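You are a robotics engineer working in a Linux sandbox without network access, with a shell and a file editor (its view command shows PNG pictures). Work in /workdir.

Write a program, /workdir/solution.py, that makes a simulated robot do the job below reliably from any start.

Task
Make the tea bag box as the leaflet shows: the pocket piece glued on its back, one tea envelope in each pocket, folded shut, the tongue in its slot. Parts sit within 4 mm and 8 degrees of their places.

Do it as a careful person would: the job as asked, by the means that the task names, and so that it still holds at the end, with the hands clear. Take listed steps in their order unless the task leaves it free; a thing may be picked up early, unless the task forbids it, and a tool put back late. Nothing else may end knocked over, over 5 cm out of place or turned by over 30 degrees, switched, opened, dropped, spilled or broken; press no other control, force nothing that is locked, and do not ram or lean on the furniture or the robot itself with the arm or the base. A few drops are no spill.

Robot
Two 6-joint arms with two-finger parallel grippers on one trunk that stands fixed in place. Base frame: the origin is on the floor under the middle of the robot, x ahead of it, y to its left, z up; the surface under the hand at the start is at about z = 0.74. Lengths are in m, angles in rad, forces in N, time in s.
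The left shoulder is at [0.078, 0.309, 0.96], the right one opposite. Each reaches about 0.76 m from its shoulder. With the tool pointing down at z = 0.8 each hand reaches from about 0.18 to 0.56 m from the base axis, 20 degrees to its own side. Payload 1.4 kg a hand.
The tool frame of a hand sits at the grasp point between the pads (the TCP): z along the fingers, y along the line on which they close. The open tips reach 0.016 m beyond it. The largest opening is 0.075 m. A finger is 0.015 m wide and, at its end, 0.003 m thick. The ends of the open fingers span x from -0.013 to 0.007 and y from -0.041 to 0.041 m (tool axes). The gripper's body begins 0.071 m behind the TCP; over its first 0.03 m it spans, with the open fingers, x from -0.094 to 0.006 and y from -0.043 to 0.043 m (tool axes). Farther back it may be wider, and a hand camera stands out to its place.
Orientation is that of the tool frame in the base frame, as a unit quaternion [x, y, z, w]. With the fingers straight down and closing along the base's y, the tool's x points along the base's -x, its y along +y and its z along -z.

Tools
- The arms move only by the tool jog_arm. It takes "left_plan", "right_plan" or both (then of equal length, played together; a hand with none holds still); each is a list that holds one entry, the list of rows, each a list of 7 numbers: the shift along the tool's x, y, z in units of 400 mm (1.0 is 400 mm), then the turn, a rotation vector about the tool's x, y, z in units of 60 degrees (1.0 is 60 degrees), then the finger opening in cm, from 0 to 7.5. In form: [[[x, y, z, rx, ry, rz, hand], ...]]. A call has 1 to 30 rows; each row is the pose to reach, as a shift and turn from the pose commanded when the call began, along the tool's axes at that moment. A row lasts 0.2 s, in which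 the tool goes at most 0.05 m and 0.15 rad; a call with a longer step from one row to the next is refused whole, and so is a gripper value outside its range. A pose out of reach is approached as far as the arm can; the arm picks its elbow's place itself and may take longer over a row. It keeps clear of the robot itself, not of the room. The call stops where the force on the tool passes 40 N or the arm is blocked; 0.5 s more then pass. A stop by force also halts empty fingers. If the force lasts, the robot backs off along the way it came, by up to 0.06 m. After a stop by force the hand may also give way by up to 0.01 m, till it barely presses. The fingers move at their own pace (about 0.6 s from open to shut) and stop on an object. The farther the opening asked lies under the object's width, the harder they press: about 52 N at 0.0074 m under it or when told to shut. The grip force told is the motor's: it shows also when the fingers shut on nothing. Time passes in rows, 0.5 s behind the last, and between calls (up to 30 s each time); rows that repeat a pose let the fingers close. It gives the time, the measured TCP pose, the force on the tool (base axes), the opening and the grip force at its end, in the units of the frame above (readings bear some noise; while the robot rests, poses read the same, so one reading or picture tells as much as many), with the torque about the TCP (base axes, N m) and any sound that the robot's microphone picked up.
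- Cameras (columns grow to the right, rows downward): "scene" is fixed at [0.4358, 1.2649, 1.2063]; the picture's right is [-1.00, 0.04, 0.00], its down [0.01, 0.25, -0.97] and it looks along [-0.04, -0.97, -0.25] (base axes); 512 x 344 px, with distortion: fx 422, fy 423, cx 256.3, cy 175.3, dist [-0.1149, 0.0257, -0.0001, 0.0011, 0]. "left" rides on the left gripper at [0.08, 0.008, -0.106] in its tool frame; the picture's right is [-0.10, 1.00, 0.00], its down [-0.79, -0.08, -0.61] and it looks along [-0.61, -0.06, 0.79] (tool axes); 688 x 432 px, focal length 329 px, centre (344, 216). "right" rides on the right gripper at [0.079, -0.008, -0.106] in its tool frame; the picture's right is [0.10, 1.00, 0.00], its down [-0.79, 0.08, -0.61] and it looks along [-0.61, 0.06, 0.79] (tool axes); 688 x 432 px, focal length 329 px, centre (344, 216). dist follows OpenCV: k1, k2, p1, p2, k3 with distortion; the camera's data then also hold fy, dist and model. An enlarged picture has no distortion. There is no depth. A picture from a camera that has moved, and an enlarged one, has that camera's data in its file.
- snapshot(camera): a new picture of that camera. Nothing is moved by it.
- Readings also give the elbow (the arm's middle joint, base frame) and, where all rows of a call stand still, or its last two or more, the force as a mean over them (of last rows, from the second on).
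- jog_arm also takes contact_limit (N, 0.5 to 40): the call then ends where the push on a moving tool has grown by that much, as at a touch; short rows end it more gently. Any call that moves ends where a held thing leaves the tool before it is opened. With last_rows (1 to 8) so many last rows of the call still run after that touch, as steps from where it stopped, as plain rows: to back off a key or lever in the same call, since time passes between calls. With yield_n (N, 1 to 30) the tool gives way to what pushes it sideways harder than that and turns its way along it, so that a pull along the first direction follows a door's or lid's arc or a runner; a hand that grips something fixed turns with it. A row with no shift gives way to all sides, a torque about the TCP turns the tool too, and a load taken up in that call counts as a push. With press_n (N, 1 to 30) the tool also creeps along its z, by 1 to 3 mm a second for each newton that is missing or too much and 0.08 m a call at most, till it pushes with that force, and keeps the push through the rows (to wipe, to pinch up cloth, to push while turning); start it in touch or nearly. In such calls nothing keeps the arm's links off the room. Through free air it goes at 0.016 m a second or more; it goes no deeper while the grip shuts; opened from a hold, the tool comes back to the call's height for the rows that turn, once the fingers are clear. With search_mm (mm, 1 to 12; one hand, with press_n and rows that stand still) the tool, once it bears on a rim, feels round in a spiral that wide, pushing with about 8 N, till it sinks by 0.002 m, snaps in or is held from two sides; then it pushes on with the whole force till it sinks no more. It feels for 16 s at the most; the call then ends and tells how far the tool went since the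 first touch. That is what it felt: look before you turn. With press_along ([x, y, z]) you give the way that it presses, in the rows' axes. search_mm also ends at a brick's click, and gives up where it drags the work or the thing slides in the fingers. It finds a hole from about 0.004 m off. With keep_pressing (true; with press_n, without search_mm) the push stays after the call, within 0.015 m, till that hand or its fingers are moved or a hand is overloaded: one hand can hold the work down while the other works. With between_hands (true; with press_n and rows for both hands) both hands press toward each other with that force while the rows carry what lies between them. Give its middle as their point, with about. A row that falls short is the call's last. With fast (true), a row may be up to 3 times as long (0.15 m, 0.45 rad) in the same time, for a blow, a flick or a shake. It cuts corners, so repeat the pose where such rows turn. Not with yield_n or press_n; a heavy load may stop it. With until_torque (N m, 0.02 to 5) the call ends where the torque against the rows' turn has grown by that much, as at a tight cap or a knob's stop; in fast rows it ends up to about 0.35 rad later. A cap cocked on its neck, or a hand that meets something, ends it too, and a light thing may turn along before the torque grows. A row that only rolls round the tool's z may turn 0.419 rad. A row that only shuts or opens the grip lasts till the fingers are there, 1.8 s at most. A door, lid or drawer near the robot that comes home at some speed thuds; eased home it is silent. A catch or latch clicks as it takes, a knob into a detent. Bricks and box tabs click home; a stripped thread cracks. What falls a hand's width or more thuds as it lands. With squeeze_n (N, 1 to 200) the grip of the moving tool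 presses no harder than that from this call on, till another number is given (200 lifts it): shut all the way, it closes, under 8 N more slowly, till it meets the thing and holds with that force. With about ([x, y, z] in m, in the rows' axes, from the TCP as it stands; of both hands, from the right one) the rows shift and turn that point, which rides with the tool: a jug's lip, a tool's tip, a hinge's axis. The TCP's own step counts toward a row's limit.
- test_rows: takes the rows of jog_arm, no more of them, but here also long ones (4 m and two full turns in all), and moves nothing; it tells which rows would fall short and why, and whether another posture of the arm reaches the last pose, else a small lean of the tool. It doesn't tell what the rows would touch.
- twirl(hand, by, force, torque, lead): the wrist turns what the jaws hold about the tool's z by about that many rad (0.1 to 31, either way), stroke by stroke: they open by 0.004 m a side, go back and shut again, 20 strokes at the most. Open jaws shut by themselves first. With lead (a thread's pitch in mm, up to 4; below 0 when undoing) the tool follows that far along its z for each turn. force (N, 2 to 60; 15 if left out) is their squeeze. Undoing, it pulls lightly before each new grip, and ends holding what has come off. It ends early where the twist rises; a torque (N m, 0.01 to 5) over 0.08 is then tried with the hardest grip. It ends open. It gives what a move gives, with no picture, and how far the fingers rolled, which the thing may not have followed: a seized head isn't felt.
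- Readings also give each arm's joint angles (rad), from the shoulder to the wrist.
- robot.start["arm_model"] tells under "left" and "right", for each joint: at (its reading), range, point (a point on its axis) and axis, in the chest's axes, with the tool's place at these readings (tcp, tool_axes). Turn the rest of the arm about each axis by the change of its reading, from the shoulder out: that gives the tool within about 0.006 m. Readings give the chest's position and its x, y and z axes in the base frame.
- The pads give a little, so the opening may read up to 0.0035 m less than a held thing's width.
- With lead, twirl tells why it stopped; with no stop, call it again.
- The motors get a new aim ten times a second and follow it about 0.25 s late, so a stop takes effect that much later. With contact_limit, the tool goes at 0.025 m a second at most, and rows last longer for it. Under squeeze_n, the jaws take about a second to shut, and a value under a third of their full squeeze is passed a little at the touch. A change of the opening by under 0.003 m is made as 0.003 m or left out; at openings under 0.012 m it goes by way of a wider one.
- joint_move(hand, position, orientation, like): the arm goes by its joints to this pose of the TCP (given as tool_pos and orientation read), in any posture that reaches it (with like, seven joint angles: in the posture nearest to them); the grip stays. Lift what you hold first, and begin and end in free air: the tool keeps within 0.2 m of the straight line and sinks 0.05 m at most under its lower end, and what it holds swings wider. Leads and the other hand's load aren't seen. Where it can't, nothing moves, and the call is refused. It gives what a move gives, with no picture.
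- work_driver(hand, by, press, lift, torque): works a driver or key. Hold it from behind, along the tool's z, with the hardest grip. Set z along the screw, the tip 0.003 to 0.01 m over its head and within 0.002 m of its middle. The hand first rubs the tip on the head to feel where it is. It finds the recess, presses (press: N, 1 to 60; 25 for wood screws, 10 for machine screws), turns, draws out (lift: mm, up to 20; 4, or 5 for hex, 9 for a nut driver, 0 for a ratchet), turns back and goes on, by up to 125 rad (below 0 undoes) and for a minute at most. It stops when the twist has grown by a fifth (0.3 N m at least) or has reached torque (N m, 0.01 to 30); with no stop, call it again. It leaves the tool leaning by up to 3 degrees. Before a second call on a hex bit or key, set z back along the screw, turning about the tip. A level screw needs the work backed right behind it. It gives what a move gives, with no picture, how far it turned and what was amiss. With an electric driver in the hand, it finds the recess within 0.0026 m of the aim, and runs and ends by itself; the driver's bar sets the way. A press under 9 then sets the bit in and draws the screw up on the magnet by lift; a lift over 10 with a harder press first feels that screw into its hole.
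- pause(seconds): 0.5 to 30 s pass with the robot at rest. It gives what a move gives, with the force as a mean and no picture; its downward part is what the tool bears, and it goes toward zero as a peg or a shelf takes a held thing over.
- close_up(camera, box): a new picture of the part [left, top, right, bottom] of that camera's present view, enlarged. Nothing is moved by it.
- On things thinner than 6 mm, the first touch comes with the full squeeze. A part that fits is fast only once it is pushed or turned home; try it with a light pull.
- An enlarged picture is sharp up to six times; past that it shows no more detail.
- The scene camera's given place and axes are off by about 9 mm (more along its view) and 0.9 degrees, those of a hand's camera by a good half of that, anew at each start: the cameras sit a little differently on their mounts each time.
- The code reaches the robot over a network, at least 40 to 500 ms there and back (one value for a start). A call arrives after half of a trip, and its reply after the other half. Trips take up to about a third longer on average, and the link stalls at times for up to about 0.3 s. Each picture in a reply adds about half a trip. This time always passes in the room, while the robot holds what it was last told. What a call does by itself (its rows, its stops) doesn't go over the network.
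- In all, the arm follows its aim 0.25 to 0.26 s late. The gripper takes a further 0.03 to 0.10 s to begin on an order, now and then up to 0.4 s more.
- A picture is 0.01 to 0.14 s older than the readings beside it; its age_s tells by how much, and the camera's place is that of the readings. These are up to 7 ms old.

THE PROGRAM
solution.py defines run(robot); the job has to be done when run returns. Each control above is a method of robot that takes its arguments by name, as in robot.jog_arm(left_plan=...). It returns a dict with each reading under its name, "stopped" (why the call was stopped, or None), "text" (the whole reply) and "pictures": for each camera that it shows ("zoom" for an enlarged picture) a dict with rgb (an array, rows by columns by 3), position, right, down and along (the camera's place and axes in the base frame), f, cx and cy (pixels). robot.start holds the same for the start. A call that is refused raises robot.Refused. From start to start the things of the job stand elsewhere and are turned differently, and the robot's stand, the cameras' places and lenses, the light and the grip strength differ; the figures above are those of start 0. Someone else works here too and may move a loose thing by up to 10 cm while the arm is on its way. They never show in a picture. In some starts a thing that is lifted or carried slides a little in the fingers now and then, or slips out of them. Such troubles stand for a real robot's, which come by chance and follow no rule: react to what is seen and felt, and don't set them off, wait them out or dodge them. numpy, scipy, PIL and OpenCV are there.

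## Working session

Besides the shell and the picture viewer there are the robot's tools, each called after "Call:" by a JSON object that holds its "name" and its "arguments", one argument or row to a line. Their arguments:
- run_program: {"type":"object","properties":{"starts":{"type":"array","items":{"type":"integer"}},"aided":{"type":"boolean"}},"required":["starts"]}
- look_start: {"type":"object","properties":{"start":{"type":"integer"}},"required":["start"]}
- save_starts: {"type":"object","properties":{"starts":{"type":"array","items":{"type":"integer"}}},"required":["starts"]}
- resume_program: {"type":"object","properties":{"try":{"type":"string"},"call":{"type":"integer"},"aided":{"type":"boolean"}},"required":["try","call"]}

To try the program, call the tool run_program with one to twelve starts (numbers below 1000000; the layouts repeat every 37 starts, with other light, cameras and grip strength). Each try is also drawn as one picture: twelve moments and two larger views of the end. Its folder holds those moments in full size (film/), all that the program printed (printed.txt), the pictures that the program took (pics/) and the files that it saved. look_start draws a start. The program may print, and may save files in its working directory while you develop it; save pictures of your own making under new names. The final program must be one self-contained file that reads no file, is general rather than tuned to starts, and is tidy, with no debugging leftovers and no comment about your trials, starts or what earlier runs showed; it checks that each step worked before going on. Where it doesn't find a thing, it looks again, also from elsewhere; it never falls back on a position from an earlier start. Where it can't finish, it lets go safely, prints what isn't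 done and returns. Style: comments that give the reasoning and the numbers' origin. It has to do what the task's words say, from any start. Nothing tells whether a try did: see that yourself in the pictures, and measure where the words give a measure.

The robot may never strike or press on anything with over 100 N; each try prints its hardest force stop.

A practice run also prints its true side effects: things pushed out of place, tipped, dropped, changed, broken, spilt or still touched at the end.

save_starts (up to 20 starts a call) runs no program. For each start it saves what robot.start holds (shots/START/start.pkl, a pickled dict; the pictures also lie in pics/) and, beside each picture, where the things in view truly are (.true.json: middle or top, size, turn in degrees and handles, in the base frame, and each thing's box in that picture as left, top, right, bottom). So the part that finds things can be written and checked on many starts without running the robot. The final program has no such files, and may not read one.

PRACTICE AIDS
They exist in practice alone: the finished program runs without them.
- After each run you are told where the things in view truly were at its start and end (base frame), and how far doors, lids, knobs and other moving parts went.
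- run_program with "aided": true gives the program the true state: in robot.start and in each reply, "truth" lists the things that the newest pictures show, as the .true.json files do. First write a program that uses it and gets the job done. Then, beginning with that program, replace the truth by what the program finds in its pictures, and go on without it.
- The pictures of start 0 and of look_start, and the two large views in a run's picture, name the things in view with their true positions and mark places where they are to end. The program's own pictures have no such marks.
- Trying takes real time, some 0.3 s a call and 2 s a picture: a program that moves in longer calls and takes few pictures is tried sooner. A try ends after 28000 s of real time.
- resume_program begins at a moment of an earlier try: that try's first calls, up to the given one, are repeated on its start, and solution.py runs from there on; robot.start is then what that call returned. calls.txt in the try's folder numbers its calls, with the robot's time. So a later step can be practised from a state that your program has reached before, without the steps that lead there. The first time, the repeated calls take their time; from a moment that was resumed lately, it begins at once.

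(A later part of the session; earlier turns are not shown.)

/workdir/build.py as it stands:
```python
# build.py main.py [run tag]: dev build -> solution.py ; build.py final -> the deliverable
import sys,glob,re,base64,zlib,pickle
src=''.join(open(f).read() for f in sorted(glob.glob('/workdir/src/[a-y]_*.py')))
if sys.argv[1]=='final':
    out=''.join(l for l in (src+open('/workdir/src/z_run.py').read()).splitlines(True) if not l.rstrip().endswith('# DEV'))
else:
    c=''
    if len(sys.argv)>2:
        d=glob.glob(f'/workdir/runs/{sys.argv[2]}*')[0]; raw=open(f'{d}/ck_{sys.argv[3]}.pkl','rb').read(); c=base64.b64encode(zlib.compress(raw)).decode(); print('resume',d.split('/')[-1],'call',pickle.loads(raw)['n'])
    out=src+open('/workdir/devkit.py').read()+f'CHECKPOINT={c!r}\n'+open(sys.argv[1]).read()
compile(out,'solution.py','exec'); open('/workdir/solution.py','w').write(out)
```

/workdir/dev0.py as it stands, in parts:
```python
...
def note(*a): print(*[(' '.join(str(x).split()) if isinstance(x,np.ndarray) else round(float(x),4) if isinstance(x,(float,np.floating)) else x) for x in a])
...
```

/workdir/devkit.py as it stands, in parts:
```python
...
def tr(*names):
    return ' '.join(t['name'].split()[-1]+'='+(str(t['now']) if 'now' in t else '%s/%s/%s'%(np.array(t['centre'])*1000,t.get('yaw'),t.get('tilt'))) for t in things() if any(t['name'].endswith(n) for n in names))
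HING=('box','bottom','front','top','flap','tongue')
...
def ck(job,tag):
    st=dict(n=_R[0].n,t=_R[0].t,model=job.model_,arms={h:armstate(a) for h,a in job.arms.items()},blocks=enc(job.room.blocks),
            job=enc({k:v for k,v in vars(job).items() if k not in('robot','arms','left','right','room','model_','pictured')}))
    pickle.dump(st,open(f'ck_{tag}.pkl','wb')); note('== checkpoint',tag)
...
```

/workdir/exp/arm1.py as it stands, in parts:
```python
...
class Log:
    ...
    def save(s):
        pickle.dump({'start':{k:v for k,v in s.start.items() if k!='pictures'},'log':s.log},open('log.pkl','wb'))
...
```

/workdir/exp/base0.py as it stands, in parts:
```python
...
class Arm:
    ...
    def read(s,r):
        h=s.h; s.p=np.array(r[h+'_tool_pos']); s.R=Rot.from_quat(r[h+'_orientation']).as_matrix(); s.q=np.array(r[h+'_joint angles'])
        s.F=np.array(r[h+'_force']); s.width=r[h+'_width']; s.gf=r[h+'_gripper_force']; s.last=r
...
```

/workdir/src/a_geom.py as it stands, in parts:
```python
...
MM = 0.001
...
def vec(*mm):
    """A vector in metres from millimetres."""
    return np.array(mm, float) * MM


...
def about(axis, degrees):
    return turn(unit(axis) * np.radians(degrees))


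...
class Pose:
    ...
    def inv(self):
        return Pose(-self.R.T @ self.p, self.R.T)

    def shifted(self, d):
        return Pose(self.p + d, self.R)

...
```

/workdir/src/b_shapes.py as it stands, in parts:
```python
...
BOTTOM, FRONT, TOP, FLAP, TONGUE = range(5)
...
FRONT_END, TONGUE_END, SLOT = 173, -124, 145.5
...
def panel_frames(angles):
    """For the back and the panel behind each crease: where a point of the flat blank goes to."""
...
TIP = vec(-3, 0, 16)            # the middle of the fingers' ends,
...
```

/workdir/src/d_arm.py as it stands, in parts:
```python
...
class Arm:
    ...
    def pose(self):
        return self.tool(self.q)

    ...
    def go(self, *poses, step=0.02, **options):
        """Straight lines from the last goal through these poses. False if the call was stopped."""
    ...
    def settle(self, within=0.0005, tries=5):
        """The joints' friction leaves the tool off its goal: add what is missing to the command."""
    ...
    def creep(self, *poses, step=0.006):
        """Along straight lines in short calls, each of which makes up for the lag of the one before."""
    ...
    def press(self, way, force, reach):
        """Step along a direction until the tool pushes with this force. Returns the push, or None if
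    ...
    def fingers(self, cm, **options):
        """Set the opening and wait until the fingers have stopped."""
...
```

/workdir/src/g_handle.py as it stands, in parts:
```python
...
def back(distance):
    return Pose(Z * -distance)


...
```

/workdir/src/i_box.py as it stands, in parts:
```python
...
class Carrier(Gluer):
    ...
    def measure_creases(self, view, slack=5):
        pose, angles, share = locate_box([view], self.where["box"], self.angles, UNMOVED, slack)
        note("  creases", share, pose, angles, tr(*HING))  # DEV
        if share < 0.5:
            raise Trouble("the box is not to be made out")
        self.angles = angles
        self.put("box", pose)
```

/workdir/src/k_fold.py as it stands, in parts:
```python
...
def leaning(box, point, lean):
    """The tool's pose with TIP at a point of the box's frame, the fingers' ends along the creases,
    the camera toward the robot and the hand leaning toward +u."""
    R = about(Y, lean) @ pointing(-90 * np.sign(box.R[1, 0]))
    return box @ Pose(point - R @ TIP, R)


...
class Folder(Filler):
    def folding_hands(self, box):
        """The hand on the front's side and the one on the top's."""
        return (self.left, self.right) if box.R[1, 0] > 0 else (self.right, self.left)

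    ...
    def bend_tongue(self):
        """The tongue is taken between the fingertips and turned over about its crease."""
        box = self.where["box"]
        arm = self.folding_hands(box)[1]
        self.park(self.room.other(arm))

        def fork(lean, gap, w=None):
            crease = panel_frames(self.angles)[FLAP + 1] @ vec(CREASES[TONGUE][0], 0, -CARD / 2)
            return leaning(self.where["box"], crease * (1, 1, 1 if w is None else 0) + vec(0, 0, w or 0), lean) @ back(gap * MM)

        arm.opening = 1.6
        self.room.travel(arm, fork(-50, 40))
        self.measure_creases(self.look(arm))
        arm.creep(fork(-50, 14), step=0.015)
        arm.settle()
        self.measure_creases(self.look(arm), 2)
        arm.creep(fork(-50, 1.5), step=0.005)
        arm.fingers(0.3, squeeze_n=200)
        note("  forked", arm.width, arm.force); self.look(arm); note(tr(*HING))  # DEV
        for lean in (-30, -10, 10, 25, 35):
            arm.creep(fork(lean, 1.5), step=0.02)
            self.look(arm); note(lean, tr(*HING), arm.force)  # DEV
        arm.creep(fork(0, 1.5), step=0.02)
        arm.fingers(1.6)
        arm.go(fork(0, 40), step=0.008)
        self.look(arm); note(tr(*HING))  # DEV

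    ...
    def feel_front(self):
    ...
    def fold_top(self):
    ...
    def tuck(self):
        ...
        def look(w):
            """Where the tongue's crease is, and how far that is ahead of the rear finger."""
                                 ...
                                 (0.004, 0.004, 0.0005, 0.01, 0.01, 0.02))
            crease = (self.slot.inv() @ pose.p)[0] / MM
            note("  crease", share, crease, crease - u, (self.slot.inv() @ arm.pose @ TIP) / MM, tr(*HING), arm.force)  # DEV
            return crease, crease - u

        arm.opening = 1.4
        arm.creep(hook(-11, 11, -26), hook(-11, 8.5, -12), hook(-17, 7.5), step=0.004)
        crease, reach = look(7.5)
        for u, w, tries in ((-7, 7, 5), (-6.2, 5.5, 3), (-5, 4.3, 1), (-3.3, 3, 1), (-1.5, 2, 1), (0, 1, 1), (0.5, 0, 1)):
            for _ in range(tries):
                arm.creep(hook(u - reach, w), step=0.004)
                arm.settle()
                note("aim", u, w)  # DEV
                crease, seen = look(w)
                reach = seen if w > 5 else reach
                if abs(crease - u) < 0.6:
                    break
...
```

```bash
cd /workdir && ./o 039; cat runs/039_start0/printed.txt | tail -5
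```

```text
/workdir/runs/039_start0
#1046 t1242 up [-6.32 -0.58 0.96] box=[344.  54. 741.]/-169.0/0 flap=89.5 tongue=47.3 front=91.9 bottom=87.6 top=88.0 [ 4.4 -2.3 16.7]
#1048 t1244 up [-5.98 -0.42 1.06] box=[344.  54. 741.]/-169.0/0 flap=89.5 tongue=47.3 front=91.9 bottom=87.6 top=88.0 [ 1.2 -5. 13.3]
#1050 t1245 up [-5.8 -0.04 1.36] box=[344.  54. 741.]/-170.0/0 flap=89.1 tongue=47.3 front=91.9 bottom=87.6 top=88.1 [ 2. -4.7 11.7]
#1052 t1246 up [-5.9 -0.02 1.76] box=[344.  54. 741.]/-170.0/0 flap=89.1 tongue=47.3 front=91.9 bottom=87.6 top=88.1 [ 3.2 -2.2 11.7]
#1054 t1247 up [-5.88 0.08 1.76] box=[344.  54. 741.]/-170.0/0 flap=89.1 tongue=47.3 front=91.9 bottom=87.6 top=88.1 [ 3.7 -2.7 11.4]
#1056 t1248 up [-5.67 0.14 2.16] box=[344.  54. 741.]/-170.0/0 flap=88.5 tongue=47.3 front=91.9 bottom=87.6 top=88.1 [ 1.1 -5.2 8.6]
#1058 t1250 up [-5.76 0.16 2.46] box=[344.  54. 741.]/-170.0/0 flap=88.5 tongue=47.3 front=91.9 bottom=87.6 top=88.1 [ 3.7 -2.1 9.8]
#1060 t1251 up [-5.44 0.41 2.44] box=[344.  54. 741.]/-170.0/0 tongue=47.3 flap=88.1 front=91.9 bottom=87.5 top=88.1 [ 0.2 -6.6 5. ]
#1060 t1251 end cpu 0.6039
```

```bash
cd /workdir && cat > m2.py <<'EOF'
def main(job):
    a,b=job.folding_hands(job.where['box'])
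    U=job.slot.R[:,0]
    def st(tag):
        job.robot.snapshot(camera=b.hand); note(tag,(job.slot.inv()@b.pose@TIP)/MM,tr(*HING),b.force)
    b.go(b.goal.shifted(Z*.007),step=.002); st('up')
    for k in range(10):
        b.go(b.goal.shifted(Z*.001)); st('up')
EOF
python3 build.py m2.py 038 t2
```

```text
resume 038_start0 call 1044
```

Call:
{"name": "resume_program", "arguments": {
  "try": "038_start0",
  "call": 1044,
  "aided": true
}}

```text
start 0: the program ran to its end; ended at 1255 s after 22 calls; force stops 0; side effects: cozy front is still touched; cozy flap is still touched; picture: runs/040_start0/film.png
truly, at the start (base frame, m): tea bag box middle [0.435, 0.03, 0.741], turned 63.0 degrees; pleated pocket piece middle [0.379, 0.334, 0.792], turned -93.0 degrees; tea envelope middle [0.486, -0.25, 0.782], turned -110.0 degrees; tea envelope middle [0.318, -0.187, 0.782], turned -110.0 degrees; tea envelope middle [0.402, -0.218, 0.782], turned -110.0 degrees; sachet board middle [0.402, -0.218, 0.753], turned -110.0 degrees; tea bag box bottom middle [0.493, 0.001, 0.741], turned to 0.0 degrees (shut 90.0, open 0.0); tea bag box top middle [0.376, 0.06, 0.741], turned to 0.0 degrees (shut 90.0, open 0.0); craft glue middle [0.521, 0.326, 0.814], turned -93.0 degrees; glue board middle [0.436, 0.331, 0.765], turned -93.0 degrees; tea bag box front middle [0.549, -0.028, 0.741], turned to 0.0 degrees (shut 90.0, open 0.0); tea bag box flap middle [0.345, 0.075, 0.741], turned to 0.0 degrees (shut 90.0, open 0.0); tea bag box tongue middle [0.327, 0.084, 0.741], turned to 0.0 degrees (shut 90.0, open 0.0); tea towel middle [0.576, 0.567, 0.761], its own corners [[0.457, 0.638, 0.747], [0.457, 0.482, 0.759], [0.693, 0.496, 0.747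], [0.693, 0.637, 0.747]], 32% lying open; linen tray middle [0.575, 0.565, 0.76], turned -90.0 degrees; leaflet middle [0.764, -0.067, 0.873], turned -110.0 degrees
truly, at the end (base frame, m): tea bag box middle [0.344, 0.054, 0.741], turned -170.0 degrees; pleated pocket piece middle [0.343, 0.055, 0.76], turned -170.0 degrees; tea envelope middle [0.342, 0.064, 0.764], turned -170.0 degrees; tea bag box tongue middle [0.346, 0.039, 0.782], turned to 63.2 degrees (shut 90.0, open 0.0); tea bag box flap middle [0.349, 0.022, 0.783], turned to 82.8 degrees (shut 90.0, open 0.0); tea bag box front middle [0.343, 0.057, 0.779], turned to 91.8 degrees (shut 90.0, open 0.0); tea bag box bottom middle [0.336, 0.1, 0.76], turned to 87.4 degrees (shut 90.0, open 0.0); tea bag box top middle [0.352, 0.008, 0.761], turned to 88.5 degrees (shut 90.0, open 0.0); glue board middle [0.412, 0.328, 0.765], turned -94.0 degrees; sachet board middle [0.402, -0.218, 0.753], turned -110.0 degrees; craft glue middle [0.496, 0.323, 0.814], turned -89.0 degrees; leaflet middle [0.764, -0.067, 0.873], turned -110.0 degrees
truly, parts that move: tea bag box bottom turns from 90 (shut) to 0 (open) degrees: 0 at the start, 0 to 87.6 on the way, 87.4 at the end; tea bag box top turns from 90 (shut) to 0 (open) degrees: 0 at the start, 0 to 88.6 on the way, 88.5 at the end; tea bag box front turns from 90 (shut) to 0 (open) degrees: 0 at the start, 0 to 92 on the way, 91.8 at the end; tea bag box flap turns from 90 (shut) to 0 (open) degrees: 0 at the start, 0 to 89.5 on the way, 82.8 at the end; tea bag box tongue turns from 90 (shut) to 0 (open) degrees: 0 at the start, 0 to 63.3 on the way, 63.2 at the end
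```

```bash
cd /workdir && ./o 040; ls runs/040_start0/pics/*.png
```

```text
/workdir/runs/040_start0
#1046 t1243 up [-6.14 -0.71 2.45] box=[344.  54. 741.]/-169.0/0 tongue=47.3 flap=88.4 front=91.9 bottom=87.6 top=88.0 [ 2. -2.7 8.4]
#1048 t1244 up [-6.04 -0.6 2.74] box=[344.  54. 741.]/-169.0/0 tongue=47.3 flap=88.2 front=91.9 bottom=87.6 top=88.0 [ 3.2 -1.8 6.9]
#1050 t1245 up [-5.73 -0.56 3.24] box=[344.  54. 741.]/-170.0/0 tongue=53.1 flap=86.4 front=91.9 bottom=87.5 top=88.1 [ 0.9 -4.7 6. ]
#1052 t1246 up [-5.73 -0.55 3.54] box=[344.  54. 741.]/-170.0/0 tongue=53.4 flap=86.4 front=91.9 bottom=87.4 top=88.2 [ 3.8 -1.9 5. ]
#1054 t1248 up [-5.71 -0.46 3.54] box=[344.  54. 741.]/-170.0/0 tongue=53.5 flap=86.3 front=92.0 bottom=87.4 top=88.3 [ 3.7 -1.2 6.3]
#1056 t1249 up [-5.79 -0.35 3.84] box=[344.  54. 741.]/-170.0/0 tongue=54.8 flap=85.8 front=92.0 bottom=87.3 top=88.4 [ 2.9 -1.8 5.3]
#1058 t1250 up [-5.69 -0.37 4.24] box=[344.  54. 741.]/-170.0/0 tongue=56.9 flap=85.1 front=92.0 bottom=87.3 top=88.5 [ 2. -3.2 4.6]
#1060 t1251 up [-5.18 0.05 4.55] box=[344.  54. 741.]/-170.0/0 tongue=59.0 flap=84.4 front=92.0 bottom=87.3 top=88.6 [ 1.3 -3.3 2.3]
#1062 t1252 up [-0.47 0.87 6.15] box=[344.  54. 741.]/-170.0/0 tongue=62.7 flap=83.0 front=91.9 bottom=87.3 top=88.6 [-0.8 -3.2 0.8]
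#1064 t1254 up [1.01 1.23 7.11] box=[344.  54. 741.]/-170.0/0 tongue=63.2 flap=82.8 front=91.9 bottom=87.3 top=88.5 [ 0.3 -0.4 -0.3]
#1066 t1255 up [1.4 1.15 7.21] box=[344.  54. 741.]/-170.0/0 tongue=63.2 flap=82.9 front=91.9 bottom=87.4 top=88.5 [-0.4 -0.7 0.4]
#1066 t1255 end cpu 0.5964
runs/040_start0/pics/1114_right.png
runs/040_start0/pics/1116_right.png
runs/040_start0/pics/1118_right.png
runs/040_start0/pics/1120_right.png
runs/040_start0/pics/1122_right.png
runs/040_start0/pics/1124_right.png
runs/040_start0/pics/1126_right.png
runs/040_start0/pics/1128_right.png
runs/040_start0/pics/1130_right.png
runs/040_start0/pics/1132_right.png
runs/040_start0/pics/1134_right.png
runs/040_start0/pics/1136_right.png
```

```bash
cd /workdir && cat > t22.py <<'EOF'
import re,sys,numpy as np
exec(''.join(open(f'src/{f}.py').read() for f in ('a_geom','b_shapes')))
np.set_printoptions(precision=2,suppress=True)
import glob
for r in sys.argv[1:]:
  for l in open(glob.glob(f'runs/{r}*/out.txt')[0]):
    d=dict(re.findall(r'(bottom|front|top|flap|tongue)=([\d.]+)',l))
    if len(d)<5: continue
    a=[float(d[k]) for k in('bottom','front','top','flap','tongue')]
    F=panel_frames(a); fr=F[2]; to=F[5]
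    S=lambda p:((fr.inv()@p)-vec(SLOT,0,-1.5))[[0,2]]*-1/MM
    near=to.inv()@(fr@vec(SLOT+2,0,-1.5))/MM; far=to.inv()@(fr@vec(SLOT-2,0,0))/MM
    print(l[:6],a,'crease',S(to@vec(-116,0,-.75)),'tip',S(to@vec(-124,0,-.75)),'near gap %.2f far gap %.2f'%(near[2],-1.5-far[2]))
EOF
python3 t22.py 038 039 040
```

```text
#991 t [88.7, 90.5, 83.2, 81.3, 59.7] crease [-7.32  8.04] tip [-1.51  2.54] near gap 1.43 far gap -1.28
#999 t [88.7, 90.5, 83.9, 79.5, 59.1] crease [-7.    8.65] tip [-1.03  3.33] near gap 2.38 far gap -2.34
#1007  [88.7, 90.6, 85.2, 84.7, 59.1] crease [-5.26  5.57] tip [ 0.07 -0.41] near gap 0.52 far gap -0.03
#1011  [88.6, 90.6, 84.4, 84.3, 59.1] crease [-6.01  6.01] tip [-0.56  0.16] near gap 0.41 far gap -0.01
#1015  [88.6, 90.6, 85.7, 83.3, 59.1] crease [-5.08  5.94] tip [0.35 0.06] near gap 1.02 far gap -0.60
#1020  [88.6, 90.7, 85.5, 88.0, 58.2] crease [-4.82  3.72] tip [ 0.22 -2.49] near gap -0.60 far gap 1.26
#1028  [88.2, 91.1, 86.0, 88.1, 52.1] crease [-4.7   3.45] tip [ 0.91 -2.26] near gap -0.26 far gap 0.56
#1036  [87.7, 91.7, 87.1, 89.0, 48.5] crease [-4.16  2.58] tip [ 1.6  -2.97] near gap -0.39 far gap 0.59
#1044  [87.6, 91.9, 87.9, 89.5, 47.3] crease [-3.61  2.05] tip [ 2.12 -3.53] near gap -0.41 far gap 0.62
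#1049  [87.6, 91.6, 52.4, 52.1, 59.8] crease [-49.29  20.47] tip [-41.62  22.75] near gap 32.31 far gap -36.39
#1053  [85.5, 80.2, 52.4, 52.1, 59.8] crease [-52.55  -6.24] tip [-45.63  -2.24] near gap 19.12 far gap -23.92
#1046  [87.6, 91.9, 88.0, 89.5, 47.3] crease [-3.54  2.  ] tip [ 2.18 -3.59] near gap -0.40 far gap 0.62
#1048  [87.6, 91.9, 88.0, 89.5, 47.3] crease [-3.54  2.  ] tip [ 2.18 -3.59] near gap -0.40 far gap 0.62
#1050  [87.6, 91.9, 88.1, 89.1, 47.3] crease [-3.48  2.16] tip [ 2.27 -3.4 ] near gap -0.23 far gap 0.42
#1052  [87.6, 91.9, 88.1, 89.1, 47.3] crease [-3.48  2.16] tip [ 2.27 -3.4 ] near gap -0.23 far gap 0.42
#1054  [87.6, 91.9, 88.1, 89.1, 47.3] crease [-3.48  2.16] tip [ 2.27 -3.4 ] near gap -0.23 far gap 0.42
#1056  [87.6, 91.9, 88.1, 88.5, 47.3] crease [-3.5   2.47] tip [ 2.31 -3.02] near gap 0.02 far gap 0.14
#1058  [87.6, 91.9, 88.1, 88.5, 47.3] crease [-3.5   2.47] tip [ 2.31 -3.02] near gap 0.02 far gap 0.14
#1060  [87.5, 91.9, 88.1, 88.1, 47.3] crease [-3.59  2.57] tip [ 2.27 -2.87] near gap 0.05 far gap 0.07
#1046  [87.6, 91.9, 88.0, 88.4, 47.3] crease [-3.58  2.57] tip [ 2.25 -2.9 ] near gap 0.05 far gap 0.10
#1048  [87.6, 91.9, 88.0, 88.2, 47.3] crease [-3.59  2.68] tip [ 2.27 -2.78] near gap 0.13 far gap 0.00
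#1050  [87.5, 91.9, 88.1, 86.4, 53.1] crease [-3.67  3.46] tip [ 1.79 -2.39] near gap 0.39 far gap 0.02
#1052  [87.4, 91.9, 88.2, 86.4, 53.4] crease [-3.67  3.3 ] tip [ 1.76 -2.58] near gap 0.26 far gap 0.16
#1054  [87.4, 92.0, 88.3, 86.3, 53.5] crease [-3.59  3.41] tip [ 1.81 -2.48] near gap 0.38 far gap 0.05
#1056  [87.3, 92.0, 88.4, 85.8, 54.8] crease [-3.62  3.51] tip [ 1.7  -2.46] near gap 0.38 far gap 0.11
#1058  [87.3, 92.0, 88.5, 85.1, 56.9] crease [-3.58  3.83] tip [ 1.58 -2.28] near gap 0.51 far gap 0.08
#1060  [87.3, 92.0, 88.6, 84.4, 59.0] crease [-3.56  4.14] tip [ 1.45 -2.1 ] near gap 0.63 far gap 0.06
#1062  [87.3, 91.9, 88.6, 83.0, 62.7] crease [-3.67  4.75] tip [ 1.09 -1.68] near gap 0.73 far gap 0.09
#1064  [87.3, 91.9, 88.5, 82.8, 63.2] crease [-3.77  4.91] tip [ 0.97 -1.54] near gap 0.73 far gap 0.11
#1066  [87.4, 91.9, 88.5, 82.9, 63.2] crease [-3.68  4.97] tip [ 1.03 -1.5 ] near gap 0.82 far gap 0.03
```

```bash
cd /workdir && python3 -c "
from PIL import Image
import glob
fs=sorted(glob.glob('runs/040_start0/pics/*.png'))
fs=[fs[0],fs[2],fs[6],fs[-1]]
ims=[Image.open(f).crop((244,170,464,330)).resize((660,480),Image.LANCZOS) for f in fs]
m=Image.new('RGB',(1320,960))
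for i,im in enumerate(ims): m.paste(im,((i%2)*660,(i//2)*480))
m.save('/tmp/m.png')"
```

```text
(no output)
```

```bash
cd /workdir && python3 - <<'EOF'
p='src/k_fold.py'; s=open(p).read()
s=s.replace("((-7, 7, 5), (-6.2, 5.5, 3), (-5, 4.3, 1), (-3.3, 3, 1), (-1.5, 2, 1), (0, 1, 1), (0.5, 0, 1))","((-7, 7, 5), (-6.2, 5.5, 3), (-4.5, 4.5, 1), (-2.5, 4, 1), (-0.5, 4, 2), (1, 3.5, 1), (1, 2, 1), (1, 0.5, 1), (1, -1, 1))")
s=s.replace('''                arm.settle()
                note("aim"''','''                if w > 3:
                    arm.settle()
                note("aim"''')
open(p,'w').write(s)
EOF
cat > m2.py <<'EOF'
def main(job):
    job.tuck(); ck(job,'t2')
    a,b=job.folding_hands(job.where['box'])
    def st(tag):
        job.robot.snapshot(camera=a.hand); note(tag,(job.slot.inv()@b.pose@TIP)/MM,tr(*HING),b.force)
    for k in range(6):
        b.go(b.goal.shifted(Z*.002)); st('up')
    b.go(b.goal.shifted(Z*.03),step=.006); st('off')
    a.go(a.goal.shifted(Z*.03),step=.006); st('off')
EOF
python3 build.py m2.py 037 t1
```

```text
resume 037_start0 call 976
```

Call:
{"name": "resume_program", "arguments": {
  "try": "037_start0",
  "call": 976,
  "aided": true
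}}

```text
start 0: the program ran to its end; ended at 1262 s after 93 calls; force stops 0; side effects: cozy front is still touched; picture: runs/041_start0/film.png
truly, at the start (base frame, m): tea bag box middle [0.435, 0.03, 0.741], turned 63.0 degrees; pleated pocket piece middle [0.379, 0.334, 0.792], turned -93.0 degrees; tea envelope middle [0.486, -0.25, 0.782], turned -110.0 degrees; tea envelope middle [0.318, -0.187, 0.782], turned -110.0 degrees; tea envelope middle [0.402, -0.218, 0.782], turned -110.0 degrees; sachet board middle [0.402, -0.218, 0.753], turned -110.0 degrees; tea bag box bottom middle [0.493, 0.001, 0.741], turned to 0.0 degrees (shut 90.0, open 0.0); tea bag box top middle [0.376, 0.06, 0.741], turned to 0.0 degrees (shut 90.0, open 0.0); craft glue middle [0.521, 0.326, 0.814], turned -93.0 degrees; glue board middle [0.436, 0.331, 0.765], turned -93.0 degrees; tea bag box front middle [0.549, -0.028, 0.741], turned to 0.0 degrees (shut 90.0, open 0.0); tea bag box flap middle [0.345, 0.075, 0.741], turned to 0.0 degrees (shut 90.0, open 0.0); tea bag box tongue middle [0.327, 0.084, 0.741], turned to 0.0 degrees (shut 90.0, open 0.0); tea towel middle [0.576, 0.567, 0.761], its own corners [[0.457, 0.638, 0.747], [0.457, 0.482, 0.759], [0.693, 0.496, 0.747], [0.693, 0.637, 0.747]], 32% lying open; linen tray middle [0.575, 0.565, 0.76], turned -90.0 degrees; leaflet middle [0.764, -0.067, 0.873], turned -110.0 degrees
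truly, at the end (base frame, m): tea bag box middle [0.347, 0.049, 0.741], turned -169.0 degrees; pleated pocket piece middle [0.346, 0.05, 0.761], turned -168.0 degrees; tea envelope middle [0.344, 0.058, 0.764], turned -168.0 degrees; tea bag box front middle [0.344, 0.061, 0.799], turned to 71.8 degrees (shut 90.0, open 0.0); tea bag box bottom middle [0.337, 0.097, 0.76], turned to 80.8 degrees (shut 90.0, open 0.0); tea bag box tongue middle [0.358, -0.009, 0.803], turned to 59.8 degrees (shut 90.0, open 0.0); tea bag box flap middle [0.36, -0.017, 0.787], turned to 51.5 degrees (shut 90.0, open 0.0); tea bag box top middle [0.358, -0.008, 0.757], turned to 52.3 degrees (shut 90.0, open 0.0); glue board middle [0.412, 0.328, 0.765], turned -94.0 degrees; sachet board middle [0.402, -0.218, 0.753], turned -110.0 degrees; craft glue middle [0.496, 0.323, 0.814], turned -89.0 degrees; leaflet middle [0.764, -0.067, 0.873], turned -110.0 degrees
truly, parts that move: tea bag box bottom turns from 90 (shut) to 0 (open) degrees: 0 at the start, 0 to 88.8 on the way, 80.8 at the end; tea bag box top turns from 90 (shut) to 0 (open) degrees: 0 at the start, 0 to 93 on the way, 52.3 at the end; tea bag box front turns from 90 (shut) to 0 (open) degrees: 0 at the start, 0 to 91.8 on the way, 71.8 at the end; tea bag box flap turns from 90 (shut) to 0 (open) degrees: 0 at the start, 0 to 88.8 on the way, 51.5 at the end; tea bag box tongue turns from 90 (shut) to 0 (open) degrees: 0 at the start, 0 to 61.1 on the way, 59.8 at the end
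```

```bash
cd /workdir && ./o 041 | grep -v '  slot' | sed 's/box=\[//' | cut -c1-170; python3 t22.py 041
```

```text
/workdir/runs/041_start0
#993 t1198   crease 0.8081 -6.6206 10.345 [-9.97 -1.25 7.73] 347.  54. 741.]/-168.0/0 tongue=59.6 flap=78.0 front=90.5 bottom=88.7 top=84.0 [-2. -2.2 1.1]
#999 t1203 aim -7 7
#1002 t1206   crease 0.8021 -7.5256 10.1175 [-10.64 0.28 6.4 ] 347.  54. 741.]/-168.0/0 tongue=56.8 flap=84.3 front=90.5 bottom=88.7 top=82.4 [1.3 0.7 1.5]
#1008 t1212 aim -6.2 5.5
#1010 t1213   crease 0.8265 -5.0203 10.6445 [-8.66 -0.28 6.6 ] 347.  54. 741.]/-168.0/0 tongue=56.8 flap=80.1 front=90.5 bottom=88.7 top=85.3 [-1.9 -1.9 1.1]
#1016 t1219 aim -6.2 5.5
#1018 t1220   crease 0.7835 -5.7838 10.9679 [-9.75 0.8 6.67] 347.  54. 741.]/-168.0/0 tongue=52.9 flap=82.6 front=90.6 bottom=88.6 top=84.3 [-1.1 -1.3 -0.9]
#1020 t1222 aim -4.5 4.5
#1022 t1223   crease 0.8218 -5.2641 10.3893 [-8.65 -0.43 5.38] 347.  54. 741.]/-168.0/0 tongue=52.9 flap=84.4 front=90.6 bottom=88.6 top=84.3 [-1.3 -2.2 0.8]
#1025 t1226 aim -2.5 4
#1027 t1228   crease 0.8469 -4.1703 10.4248 [-7.6 -0.39 4.19] 347.  54. 741.]/-168.0/0 tongue=55.1 flap=86.6 front=90.6 bottom=88.6 top=85.6 [-0.4 -1. 2.7]
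#1033 t1234 aim -0.5 4
#1035 t1235   crease 0.8367 -4.044 8.0972 [-5.14 0.1 4.62] 347.  54. 741.]/-168.0/0 tongue=55.1 flap=86.3 front=90.8 bottom=88.4 top=86.0 [-1.5 -3.8 0.5]
#1036 t1236 aim -0.5 4
#1038 t1238   crease 0.8571 -3.9453 7.1111 [-4.06 -0.15 4.4 ] 347.  54. 741.]/-168.0/0 tongue=55.1 flap=86.5 front=90.9 bottom=88.4 top=86.2 [ 0.2 -4.7 2.9]
#1041 t1240 aim 1 3.5
#1043 t1242   crease 0.83 -3.6996 7.021 [-3.72 -0.04 4.11] 346.  54. 741.]/-168.0/0 tongue=55.1 flap=87.0 front=91.1 bottom=88.2 top=86.5 [ 1. -2.3 4.7]
#1044 t1243 aim 1 2
#1047 t1245   crease 0.8384 -3.2927 7.2973 [-3.59 0.32 3.69] 346.  54. 741.]/-168.0/0 tongue=55.1 flap=88.2 front=91.3 bottom=88.0 top=86.9 [ 3.6 -0.5 6.6]
#1048 t1247 aim 1 0.5
#1050 t1248   crease 0.8687 -2.9354 7.3995 [-3.33 -0.01 3.35] 346.  54. 741.]/-168.0/0 tongue=55.1 flap=87.9 front=91.5 bottom=87.9 top=87.1 [ 0.7 -2.9 6.8]
#1051 t1249 aim 1 -1
#1053 t1250   crease 0.8229 -2.6861 7.4186 [-3.1 -0.51 2.33] 346.  54. 741.]/-168.0/0 tongue=55.1 flap=88.8 front=91.7 bottom=87.8 top=87.3 [ 1.7 -2.5 10.5]
#1053 t1250 == checkpoint t2
#1055 t1252 up [-3.04 -0.68 3.03] 346.  54. 741.]/-168.0/0 tongue=55.0 flap=87.7 front=91.7 bottom=87.7 top=87.5 [-0.1 -4.7 7.5]
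#1057 t1253 up [-2.83 -0.63 3.43] 346.  54. 741.]/-169.0/0 tongue=55.0 flap=87.6 front=91.8 bottom=87.6 top=87.6 [ 0.9 -2.6 6.2]
#1059 t1254 up [-2.77 -0.84 4.73] 346.  54. 741.]/-169.0/0 tongue=56.5 flap=85.2 front=91.7 bottom=87.5 top=87.7 [-0.6 -3.9 2.5]
#1061 t1255 up [-2.34 -0.72 5.13] 346.  54. 741.]/-169.0/0 tongue=56.6 flap=85.2 front=91.7 bottom=87.5 top=87.8 [-1.6 -2.7 2.3]
#1063 t1256 up [-1.56 -1.08 5.85] 346.  54. 741.]/-169.0/0 tongue=58.7 flap=84.4 front=91.7 bottom=87.5 top=87.8 [-2. -2.2 0.8]
#1065 t1258 up [ 0.27 -1.43 6.89] 346.  54. 741.]/-169.0/0 tongue=61.1 flap=83.5 front=91.7 bottom=87.5 top=87.7 [-0.9 -0.4 -1.1]
#1067 t1260 off [ 3.07 -3.4 35.8 ] 346.  53. 741.]/-169.0/0 front=91.7 bottom=87.5 tongue=59.8 flap=51.5 top=52.4 [ 0.9 0. -2.1]
#1069 t1262 off [ 3.07 -3.4 35.8 ] 347.  49. 741.]/-169.0/0 front=71.8 bottom=80.8 tongue=59.8 flap=51.5 top=52.3 [ 0.9 0. -2.1]
#1069 t1262 end cpu 2.1067
#993 t [88.7, 90.5, 84.0, 78.0, 59.6] crease [-7.16  9.35] tip [-1.1   4.13] near gap 2.96 far gap -2.98
#1002  [88.7, 90.5, 82.4, 84.3, 56.8] crease [-7.57  6.85] tip [-1.69  1.42] near gap 0.50 far gap -0.39
#1010  [88.7, 90.5, 85.3, 80.1, 56.8] crease [-5.73  7.75] tip [0.27 2.46] near gap 2.59 far gap -2.57
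#1018  [88.6, 90.6, 84.3, 82.6, 52.9] crease [-6.3   6.92] tip [-0.08  1.88] near gap 1.92 far gap -2.07
#1022  [88.6, 90.6, 84.3, 84.4, 52.9] crease [-6.08  6.  ] tip [-0.03  0.77] near gap 1.12 far gap -1.14
#1027  [88.6, 90.6, 85.6, 86.6, 55.1] crease [-4.85  4.29] tip [ 0.66 -1.51] near gap 0.13 far gap 0.24
#1035  [88.4, 90.8, 86.0, 86.3, 55.1] crease [-4.7   4.26] tip [ 0.8  -1.55] near gap 0.22 far gap 0.16
#1038  [88.4, 90.9, 86.2, 86.5, 55.1] crease [-4.52  4.18] tip [ 0.93 -1.68] near gap 0.25 far gap 0.16
#1043  [88.2, 91.1, 86.5, 87.0, 55.1] crease [-4.39  3.79] tip [ 0.97 -2.15] near gap 0.02 far gap 0.45
#1047  [88.0, 91.3, 86.9, 88.2, 55.1] crease [-4.15  2.98] tip [ 1.05 -3.11] near gap -0.45 far gap 1.02
#1050  [87.9, 91.5, 87.1, 87.9, 55.1] crease [-4.07  3.15] tip [ 1.12 -2.93] near gap -0.28 far gap 0.85
#1053  [87.8, 91.7, 87.3, 88.8, 55.1] crease [-3.95  2.7 ] tip [ 1.12 -3.49] near gap -0.54 far gap 1.19
#1055  [87.7, 91.7, 87.5, 87.7, 55.0] crease [-3.92  3.07] tip [ 1.27 -3.02] near gap -0.22 far gap 0.80
#1057  [87.6, 91.8, 87.6, 87.6, 55.0] crease [-3.92  3.07] tip [ 1.27 -3.02] near gap -0.22 far gap 0.79
#1059  [87.5, 91.7, 87.7, 85.2, 56.5] crease [-4.07  4.05] tip [ 1.22 -1.95] near gap 0.38 far gap 0.13
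#1061  [87.5, 91.7, 87.8, 85.2, 56.6] crease [-3.99  4.  ] tip [ 1.28 -2.02] near gap 0.39 far gap 0.13
#1063  [87.5, 91.7, 87.8, 84.4, 58.7] crease [-4.05  4.41] tip [ 1.08 -1.72] near gap 0.51 far gap 0.10
#1065  [87.5, 91.7, 87.7, 83.5, 61.1] crease [-4.2   4.93] tip [ 0.78 -1.33] near gap 0.59 far gap 0.10
#1067  [87.5, 91.7, 52.4, 51.5, 59.8] crease [-49.66  20.55] tip [-42.02  22.9 ] near gap 32.91 far gap -37.02
#1069  [80.8, 71.8, 52.3, 51.5, 59.8] crease [-51.65 -33.19] tip [-45.87 -27.65] near gap 9.66 far gap -15.01
```

```bash
cd /workdir && grep -H "heard" runs/*/out.txt | head -20; grep -n "" runs/038_start0/calls.txt | tail -22 | cut -c1-220; ls start0/pics; grep -i -n "tongue\|click\|slot" runs/038_start0/printed.txt | head
```

```text
runs/038_start0/out.txt:#1040 t1238    !! ['heard: click']
1032:1032 1231.1 s jog_arm
1033:1033 1232.0 s jog_arm
1034:1034 1232.9 s jog_arm
1035:1035 1234.1 s pause
1036:1036 1234.3 s snapshot
1037:1037 1235.5 s jog_arm
1038:1038 1236.4 s jog_arm
1039:1039 1237.3 s jog_arm
1040:1040 1238.2 s jog_arm
1041:1041 1239.1 s jog_arm
1042:1042 1240.0 s jog_arm
1043:1043 1241.2 s pause
1044:1044 1241.4 s snapshot
1045:1045 1243.5 s jog_arm
1046:1046 1244.7 s pause
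1047:1047 1245.8 s pause
1048:1048 1247.0 s pause
1049:1049 1247.2 s snapshot
1050:1050 1249.2 s jog_arm
1051:1051 1250.4 s pause
1052:1052 1251.6 s pause
1053:1053 1251.8 s snapshot
000_left.json
000_left.png
000_right.json
000_right.png
000_scene.json
000_scene.png
```

View /tmp/m.png

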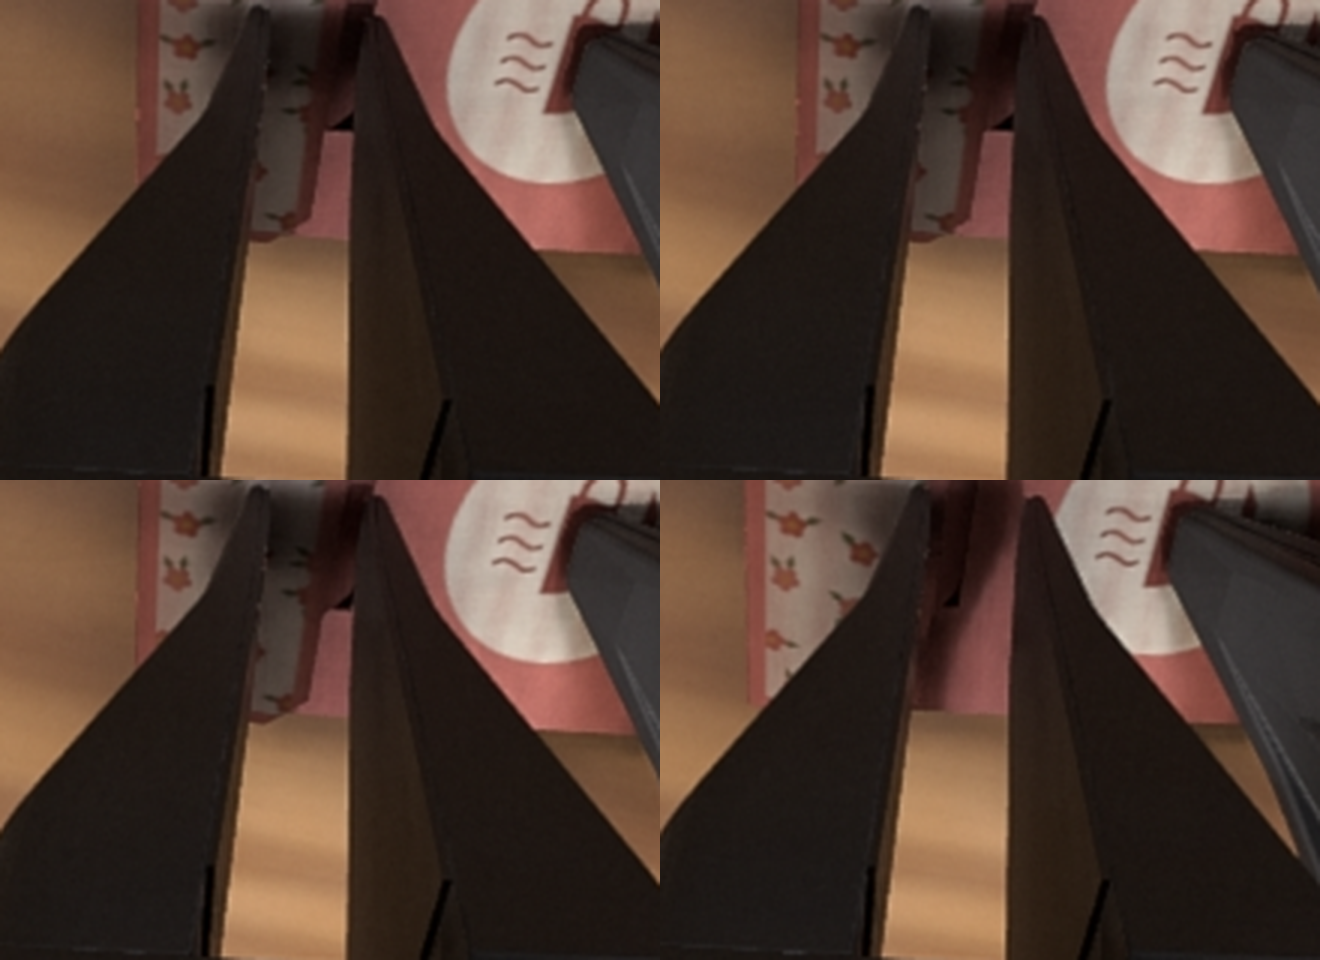

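```bash
cd /workdir
cat > m2.py <<'EOF'
def main(job):
    a,b=job.folding_hands(job.where['box'])
    def st(tag):
        job.look(b); note(tag,(job.where['box'].inv()@b.pose@TIP)/MM,tr(*HING),b.force)
    def P(x,w,lean):
        return leaning(job.where['box'],vec(-116+x,0,w)-about(Y,lean)@vec(9,0,0),lean)
    b.opening=1.2
    b.go(P(7,60,22),step=.015)
    job.measure_creases(job.look(b),2)
    b.creep(P(7,25,22),step=.015); b.settle()
    job.measure_creases(job.look(b),2)
    b.creep(P(7,4,22)); b.settle(); st('low')
    note(b.press(-Z,2,.012)); st('pressed')
    w=(job.where['box'].inv()@b.pose@TIP)[2]/MM-9*np.sin(np.radians(22)); note('w',w)
    ck(job,'w0')
    for x in (7,10,13,16,19.5):
        b.creep(P(x,w+.5,22),step=.003); st(x)
    for lean in (17,12,9):
        b.creep(P(20,w+.5,lean),step=.003); st(lean)
    b.go(P(17,w+4,15),P(12,w+15,15),step=.004); st('up')
    b.go(P(12,w+40,10),step=.008); st('up')
    ck(job,'w1')
EOF
python3 build.py m2.py 036 f2
```

```text
resume 036_start0 call 935
```

Call:
{"name": "resume_program", "arguments": {
  "try": "036_start0",
  "call": 935,
  "aided": true
}}

```text
start 0: the program ran to its end; ended at 1198 s after 62 calls; force stops 0; side effects: cozy front is still touched; picture: runs/042_start0/film.png
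truly, at the start (base frame, m): tea bag box middle [0.435, 0.03, 0.741], turned 63.0 degrees; pleated pocket piece middle [0.379, 0.334, 0.792], turned -93.0 degrees; tea envelope middle [0.486, -0.25, 0.782], turned -110.0 degrees; tea envelope middle [0.318, -0.187, 0.782], turned -110.0 degrees; tea envelope middle [0.402, -0.218, 0.782], turned -110.0 degrees; sachet board middle [0.402, -0.218, 0.753], turned -110.0 degrees; tea bag box bottom middle [0.493, 0.001, 0.741], turned to 0.0 degrees (shut 90.0, open 0.0); tea bag box top middle [0.376, 0.06, 0.741], turned to 0.0 degrees (shut 90.0, open 0.0); craft glue middle [0.521, 0.326, 0.814], turned -93.0 degrees; glue board middle [0.436, 0.331, 0.765], turned -93.0 degrees; tea bag box front middle [0.549, -0.028, 0.741], turned to 0.0 degrees (shut 90.0, open 0.0); tea bag box flap middle [0.345, 0.075, 0.741], turned to 0.0 degrees (shut 90.0, open 0.0); tea bag box tongue middle [0.327, 0.084, 0.741], turned to 0.0 degrees (shut 90.0, open 0.0); tea towel middle [0.576, 0.567, 0.761], its own corners [[0.457, 0.638, 0.747], [0.457, 0.482, 0.759], [0.693, 0.496, 0.747], [0.693, 0.637, 0.747]], 32% lying open; linen tray middle [0.575, 0.565, 0.76], turned -90.0 degrees; leaflet middle [0.764, -0.067, 0.873], turned -110.0 degrees
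truly, at the end (base frame, m): tea bag box middle [0.347, 0.054, 0.741], turned -168.0 degrees; pleated pocket piece middle [0.347, 0.055, 0.76], turned -168.0 degrees; tea envelope middle [0.345, 0.064, 0.764], turned -167.0 degrees; tea bag box front middle [0.347, 0.057, 0.779], turned to 90.5 degrees (shut 90.0, open 0.0); tea bag box bottom middle [0.337, 0.1, 0.76], turned to 88.7 degrees (shut 90.0, open 0.0); tea bag box tongue middle [0.372, -0.059, 0.751], turned to 83.3 degrees (shut 90.0, open 0.0); tea bag box flap middle [0.369, -0.044, 0.745], turned to -0.6 degrees (shut 90.0, open 0.0); tea bag box top middle [0.361, -0.01, 0.743], turned to 5.1 degrees (shut 90.0, open 0.0); sachet board middle [0.402, -0.218, 0.753], turned -110.0 degrees; glue board middle [0.412, 0.328, 0.765], turned -94.0 degrees; craft glue middle [0.496, 0.323, 0.814], turned -89.0 degrees; leaflet middle [0.764, -0.067, 0.873], turned -110.0 degrees
truly, parts that move: tea bag box bottom turns from 90 (shut) to 0 (open) degrees: 0 at the start, 0 to 88.8 on the way, 88.7 at the end; tea bag box top turns from 90 (shut) to 0 (open) degrees: 0 at the start, 0 to 10.4 on the way, 5.1 at the end; tea bag box front turns from 90 (shut) to 0 (open) degrees: 0 at the start, 0 to 90.5 on the way, 90.5 at the end; tea bag box flap turns from 90 (shut) to 0 (open) degrees: 0 at the start, -1.5 to 1 on the way, -0.6 at the end; tea bag box tongue turns from 90 (shut) to 0 (open) degrees: 0 at the start, 0 to 145.7 on the way, 83.3 at the end
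```

```bash
cd /workdir && ./o 042 | cut -c1-230
```

```text
/workdir/runs/042_start0
#939 t1144   creases 0.9577 ([347.4  58.5 739.8] mm, [ -0.7  -0.2 101.9] deg) [88.91 90.32 9.65 4.7 56.55] box=[348.  55. 741.]/-168.0/0 front=90.5 bottom=88.7 tongue=59.7 flap=1.0 top=10.4
#946 t1150   creases 0.8973 ([347.9  58.7 739.8] mm, [ -0.6  -0.2 101.8] deg) [88.63 90.65 9.55 5.93 58.19] box=[348.  55. 741.]/-168.0/0 tongue=59.7 front=90.5 flap=1.0 bottom=88.7 top=10.4
#953 t1157 low [-117.45 -0.09 7.09] box=[347.  54. 741.]/-168.0/0 tongue=59.7 flap=-1.3 front=90.5 bottom=88.7 top=2.6 [-2. -1. 0.4]
#956 t1160 3.8
#959 t1162 pressed [-117.18 0.17 3.99] box=[347.  54. 741.]/-168.0/0 tongue=59.7 flap=-0.0 front=90.5 bottom=88.7 top=0.0 [-1.4 -1. 4.2]
#959 t1162 w 0.622
#959 t1162 == checkpoint w0
#962 t1165 7 [-117.96 -0.31 4.09] box=[347.  54. 741.]/-168.0/0 tongue=59.7 flap=-0.0 front=90.5 bottom=88.7 top=0.0 [2.1 2. 3.2]
#966 t1169 10 [-115.86 0.2 4.19] box=[347.  54. 741.]/-168.0/0 tongue=59.7 flap=-0.1 front=90.5 bottom=88.7 top=0.0 [-1.9 -1.5 1. ]
#969 t1172 13 [-112.84 -0.19 4.89] box=[347.  54. 741.]/-168.0/0 tongue=73.6 flap=-0.4 front=90.5 bottom=88.7 top=0.1 [-1.8 -2. 1.9]
#972 t1174 16 [-109.51 -0.29 4.62] box=[347.  54. 741.]/-168.0/0 tongue=97.2 flap=-0.0 front=90.5 bottom=88.8 top=0.3 [-1. -2.2 0.9]
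#976 t1178 19.5 [-105.76 0.04 4.44] box=[347.  54. 741.]/-168.0/0 flap=-0.0 tongue=119.5 front=90.5 bottom=88.8 top=0.0 [-1. -3.8 1. ]
#981 t1182 17 [-105.64 -0.23 3.58] box=[347.  54. 741.]/-168.0/0 tongue=123.4 flap=-0.0 front=90.5 bottom=88.8 top=0.0 [2.8 1.5 1.3]
#986 t1187 12 [-105.2 -0.36 2.76] box=[347.  54. 741.]/-168.0/0 tongue=132.4 flap=-0.0 front=90.5 bottom=88.8 top=0.0 [3.3 1.5 1.2]
#990 t1190 9 [-104.49 -0.13 2.51] box=[347.  54. 741.]/-168.0/0 tongue=145.7 flap=-0.0 front=90.5 bottom=88.8 top=0.0 [3.2 1.1 1.7]
#993 t1194 up [-105.45 -0. 14.62] box=[347.  54. 741.]/-168.0/0 flap=-0.6 tongue=83.3 front=90.5 bottom=88.7 top=5.1 [ 1.4 1.9 -1.4]
#997 t1198 up [-107.8 -0.07 39.43] box=[347.  54. 741.]/-168.0/0 front=90.5 bottom=88.7 tongue=83.3 flap=-0.6 top=5.1 [ 1.5 1.1 -1.3]
#997 t1198 == checkpoint w1
#997 t1198 end cpu 1.5678
```

```bash
cd /workdir && cat > m2.py <<'EOF'
def main(job):
    a,b=job.folding_hands(job.where['box'])
    def st(tag):
        job.look(b); note(tag,(job.where['box'].inv()@b.pose@TIP)/MM,tr(*HING),b.force,b.width)
    def K(top,lean,gap):
        p=panel_frames([89,90,top,0,83])[FLAP+1]@vec(-116,0,-.75)
        return leaning(job.where['box'],p,lean)@back(gap*MM)
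    b.creep(K(5,0,12),K(3,0,2.5)); b.settle(); st('fork')
    b.fingers(0,squeeze_n=8); st('pinch')
    b.creep(K(15,8,2.5),K(30,20,2.5)); st('lift')
    b.fingers(1.6); b.go(K(30,20,30),step=.008); st('up')
    b.fingers(0)
    job.angles[TOP:]=12,1,83
    b.go(leaning(job.where['box'],vec(-60,0,75),0),step=.015)
    job.feel_front(); ck(job,'f3')
    job.fold_top(); st('top'); ck(job,'t1')
EOF
python3 build.py m2.py 042 w1
```

```text
resume 042_start0 call 997
```

Call:
{"name": "resume_program", "arguments": {
  "try": "042_start0",
  "call": 997,
  "aided": true
}}

```text
start 0: the program ran to its end; ended at 1275 s after 75 calls; force stops 0; side effects: cozy front is still touched; cozy flap is still touched; picture: runs/043_start0/film.png
truly, at the start (base frame, m): tea bag box middle [0.435, 0.03, 0.741], turned 63.0 degrees; pleated pocket piece middle [0.379, 0.334, 0.792], turned -93.0 degrees; tea envelope middle [0.486, -0.25, 0.782], turned -110.0 degrees; tea envelope middle [0.318, -0.187, 0.782], turned -110.0 degrees; tea envelope middle [0.402, -0.218, 0.782], turned -110.0 degrees; sachet board middle [0.402, -0.218, 0.753], turned -110.0 degrees; tea bag box bottom middle [0.493, 0.001, 0.741], turned to 0.0 degrees (shut 90.0, open 0.0); tea bag box top middle [0.376, 0.06, 0.741], turned to 0.0 degrees (shut 90.0, open 0.0); craft glue middle [0.521, 0.326, 0.814], turned -93.0 degrees; glue board middle [0.436, 0.331, 0.765], turned -93.0 degrees; tea bag box front middle [0.549, -0.028, 0.741], turned to 0.0 degrees (shut 90.0, open 0.0); tea bag box flap middle [0.345, 0.075, 0.741], turned to 0.0 degrees (shut 90.0, open 0.0); tea bag box tongue middle [0.327, 0.084, 0.741], turned to 0.0 degrees (shut 90.0, open 0.0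); tea towel middle [0.576, 0.567, 0.761], its own corners [[0.457, 0.638, 0.747], [0.457, 0.482, 0.759], [0.693, 0.496, 0.747], [0.693, 0.637, 0.747]], 32% lying open; linen tray middle [0.575, 0.565, 0.76], turned -90.0 degrees; leaflet middle [0.764, -0.067, 0.873], turned -110.0 degrees
truly, at the end (base frame, m): tea bag box middle [0.347, 0.054, 0.741], turned -167.0 degrees; pleated pocket piece middle [0.346, 0.055, 0.76], turned -167.0 degrees; tea bag box flap middle [0.354, 0.024, 0.787], turned to 60.9 degrees (shut 90.0, open 0.0); tea bag box tongue middle [0.35, 0.04, 0.79], turned to 78.1 degrees (shut 90.0, open 0.0); tea bag box front middle [0.347, 0.056, 0.779], turned to 90.6 degrees (shut 90.0, open 0.0); tea bag box bottom middle [0.337, 0.099, 0.76], turned to 88.7 degrees (shut 90.0, open 0.0); tea bag box top middle [0.357, 0.01, 0.761], turned to 92.7 degrees (shut 90.0, open 0.0); sachet board middle [0.402, -0.218, 0.753], turned -110.0 degrees; glue board middle [0.412, 0.328, 0.765], turned -94.0 degrees; craft glue middle [0.496, 0.323, 0.814], turned -89.0 degrees; leaflet middle [0.764, -0.067, 0.873], turned -110.0 degrees
truly, parts that move: tea bag box bottom turns from 90 (shut) to 0 (open) degrees: 0 at the start, 0 to 88.8 on the way, 88.7 at the end; tea bag box top turns from 90 (shut) to 0 (open) degrees: 0 at the start, 0 to 94 on the way, 92.7 at the end; tea bag box front turns from 90 (shut) to 0 (open) degrees: 0 at the start, 0 to 90.7 on the way, 90.6 at the end; tea bag box flap turns from 90 (shut) to 0 (open) degrees: 0 at the start, -1.5 to 60.9 on the way, 60.9 at the end; tea bag box tongue turns from 90 (shut) to 0 (open) degrees: 0 at the start, 0 to 145.7 on the way, 78.1 at the end
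```

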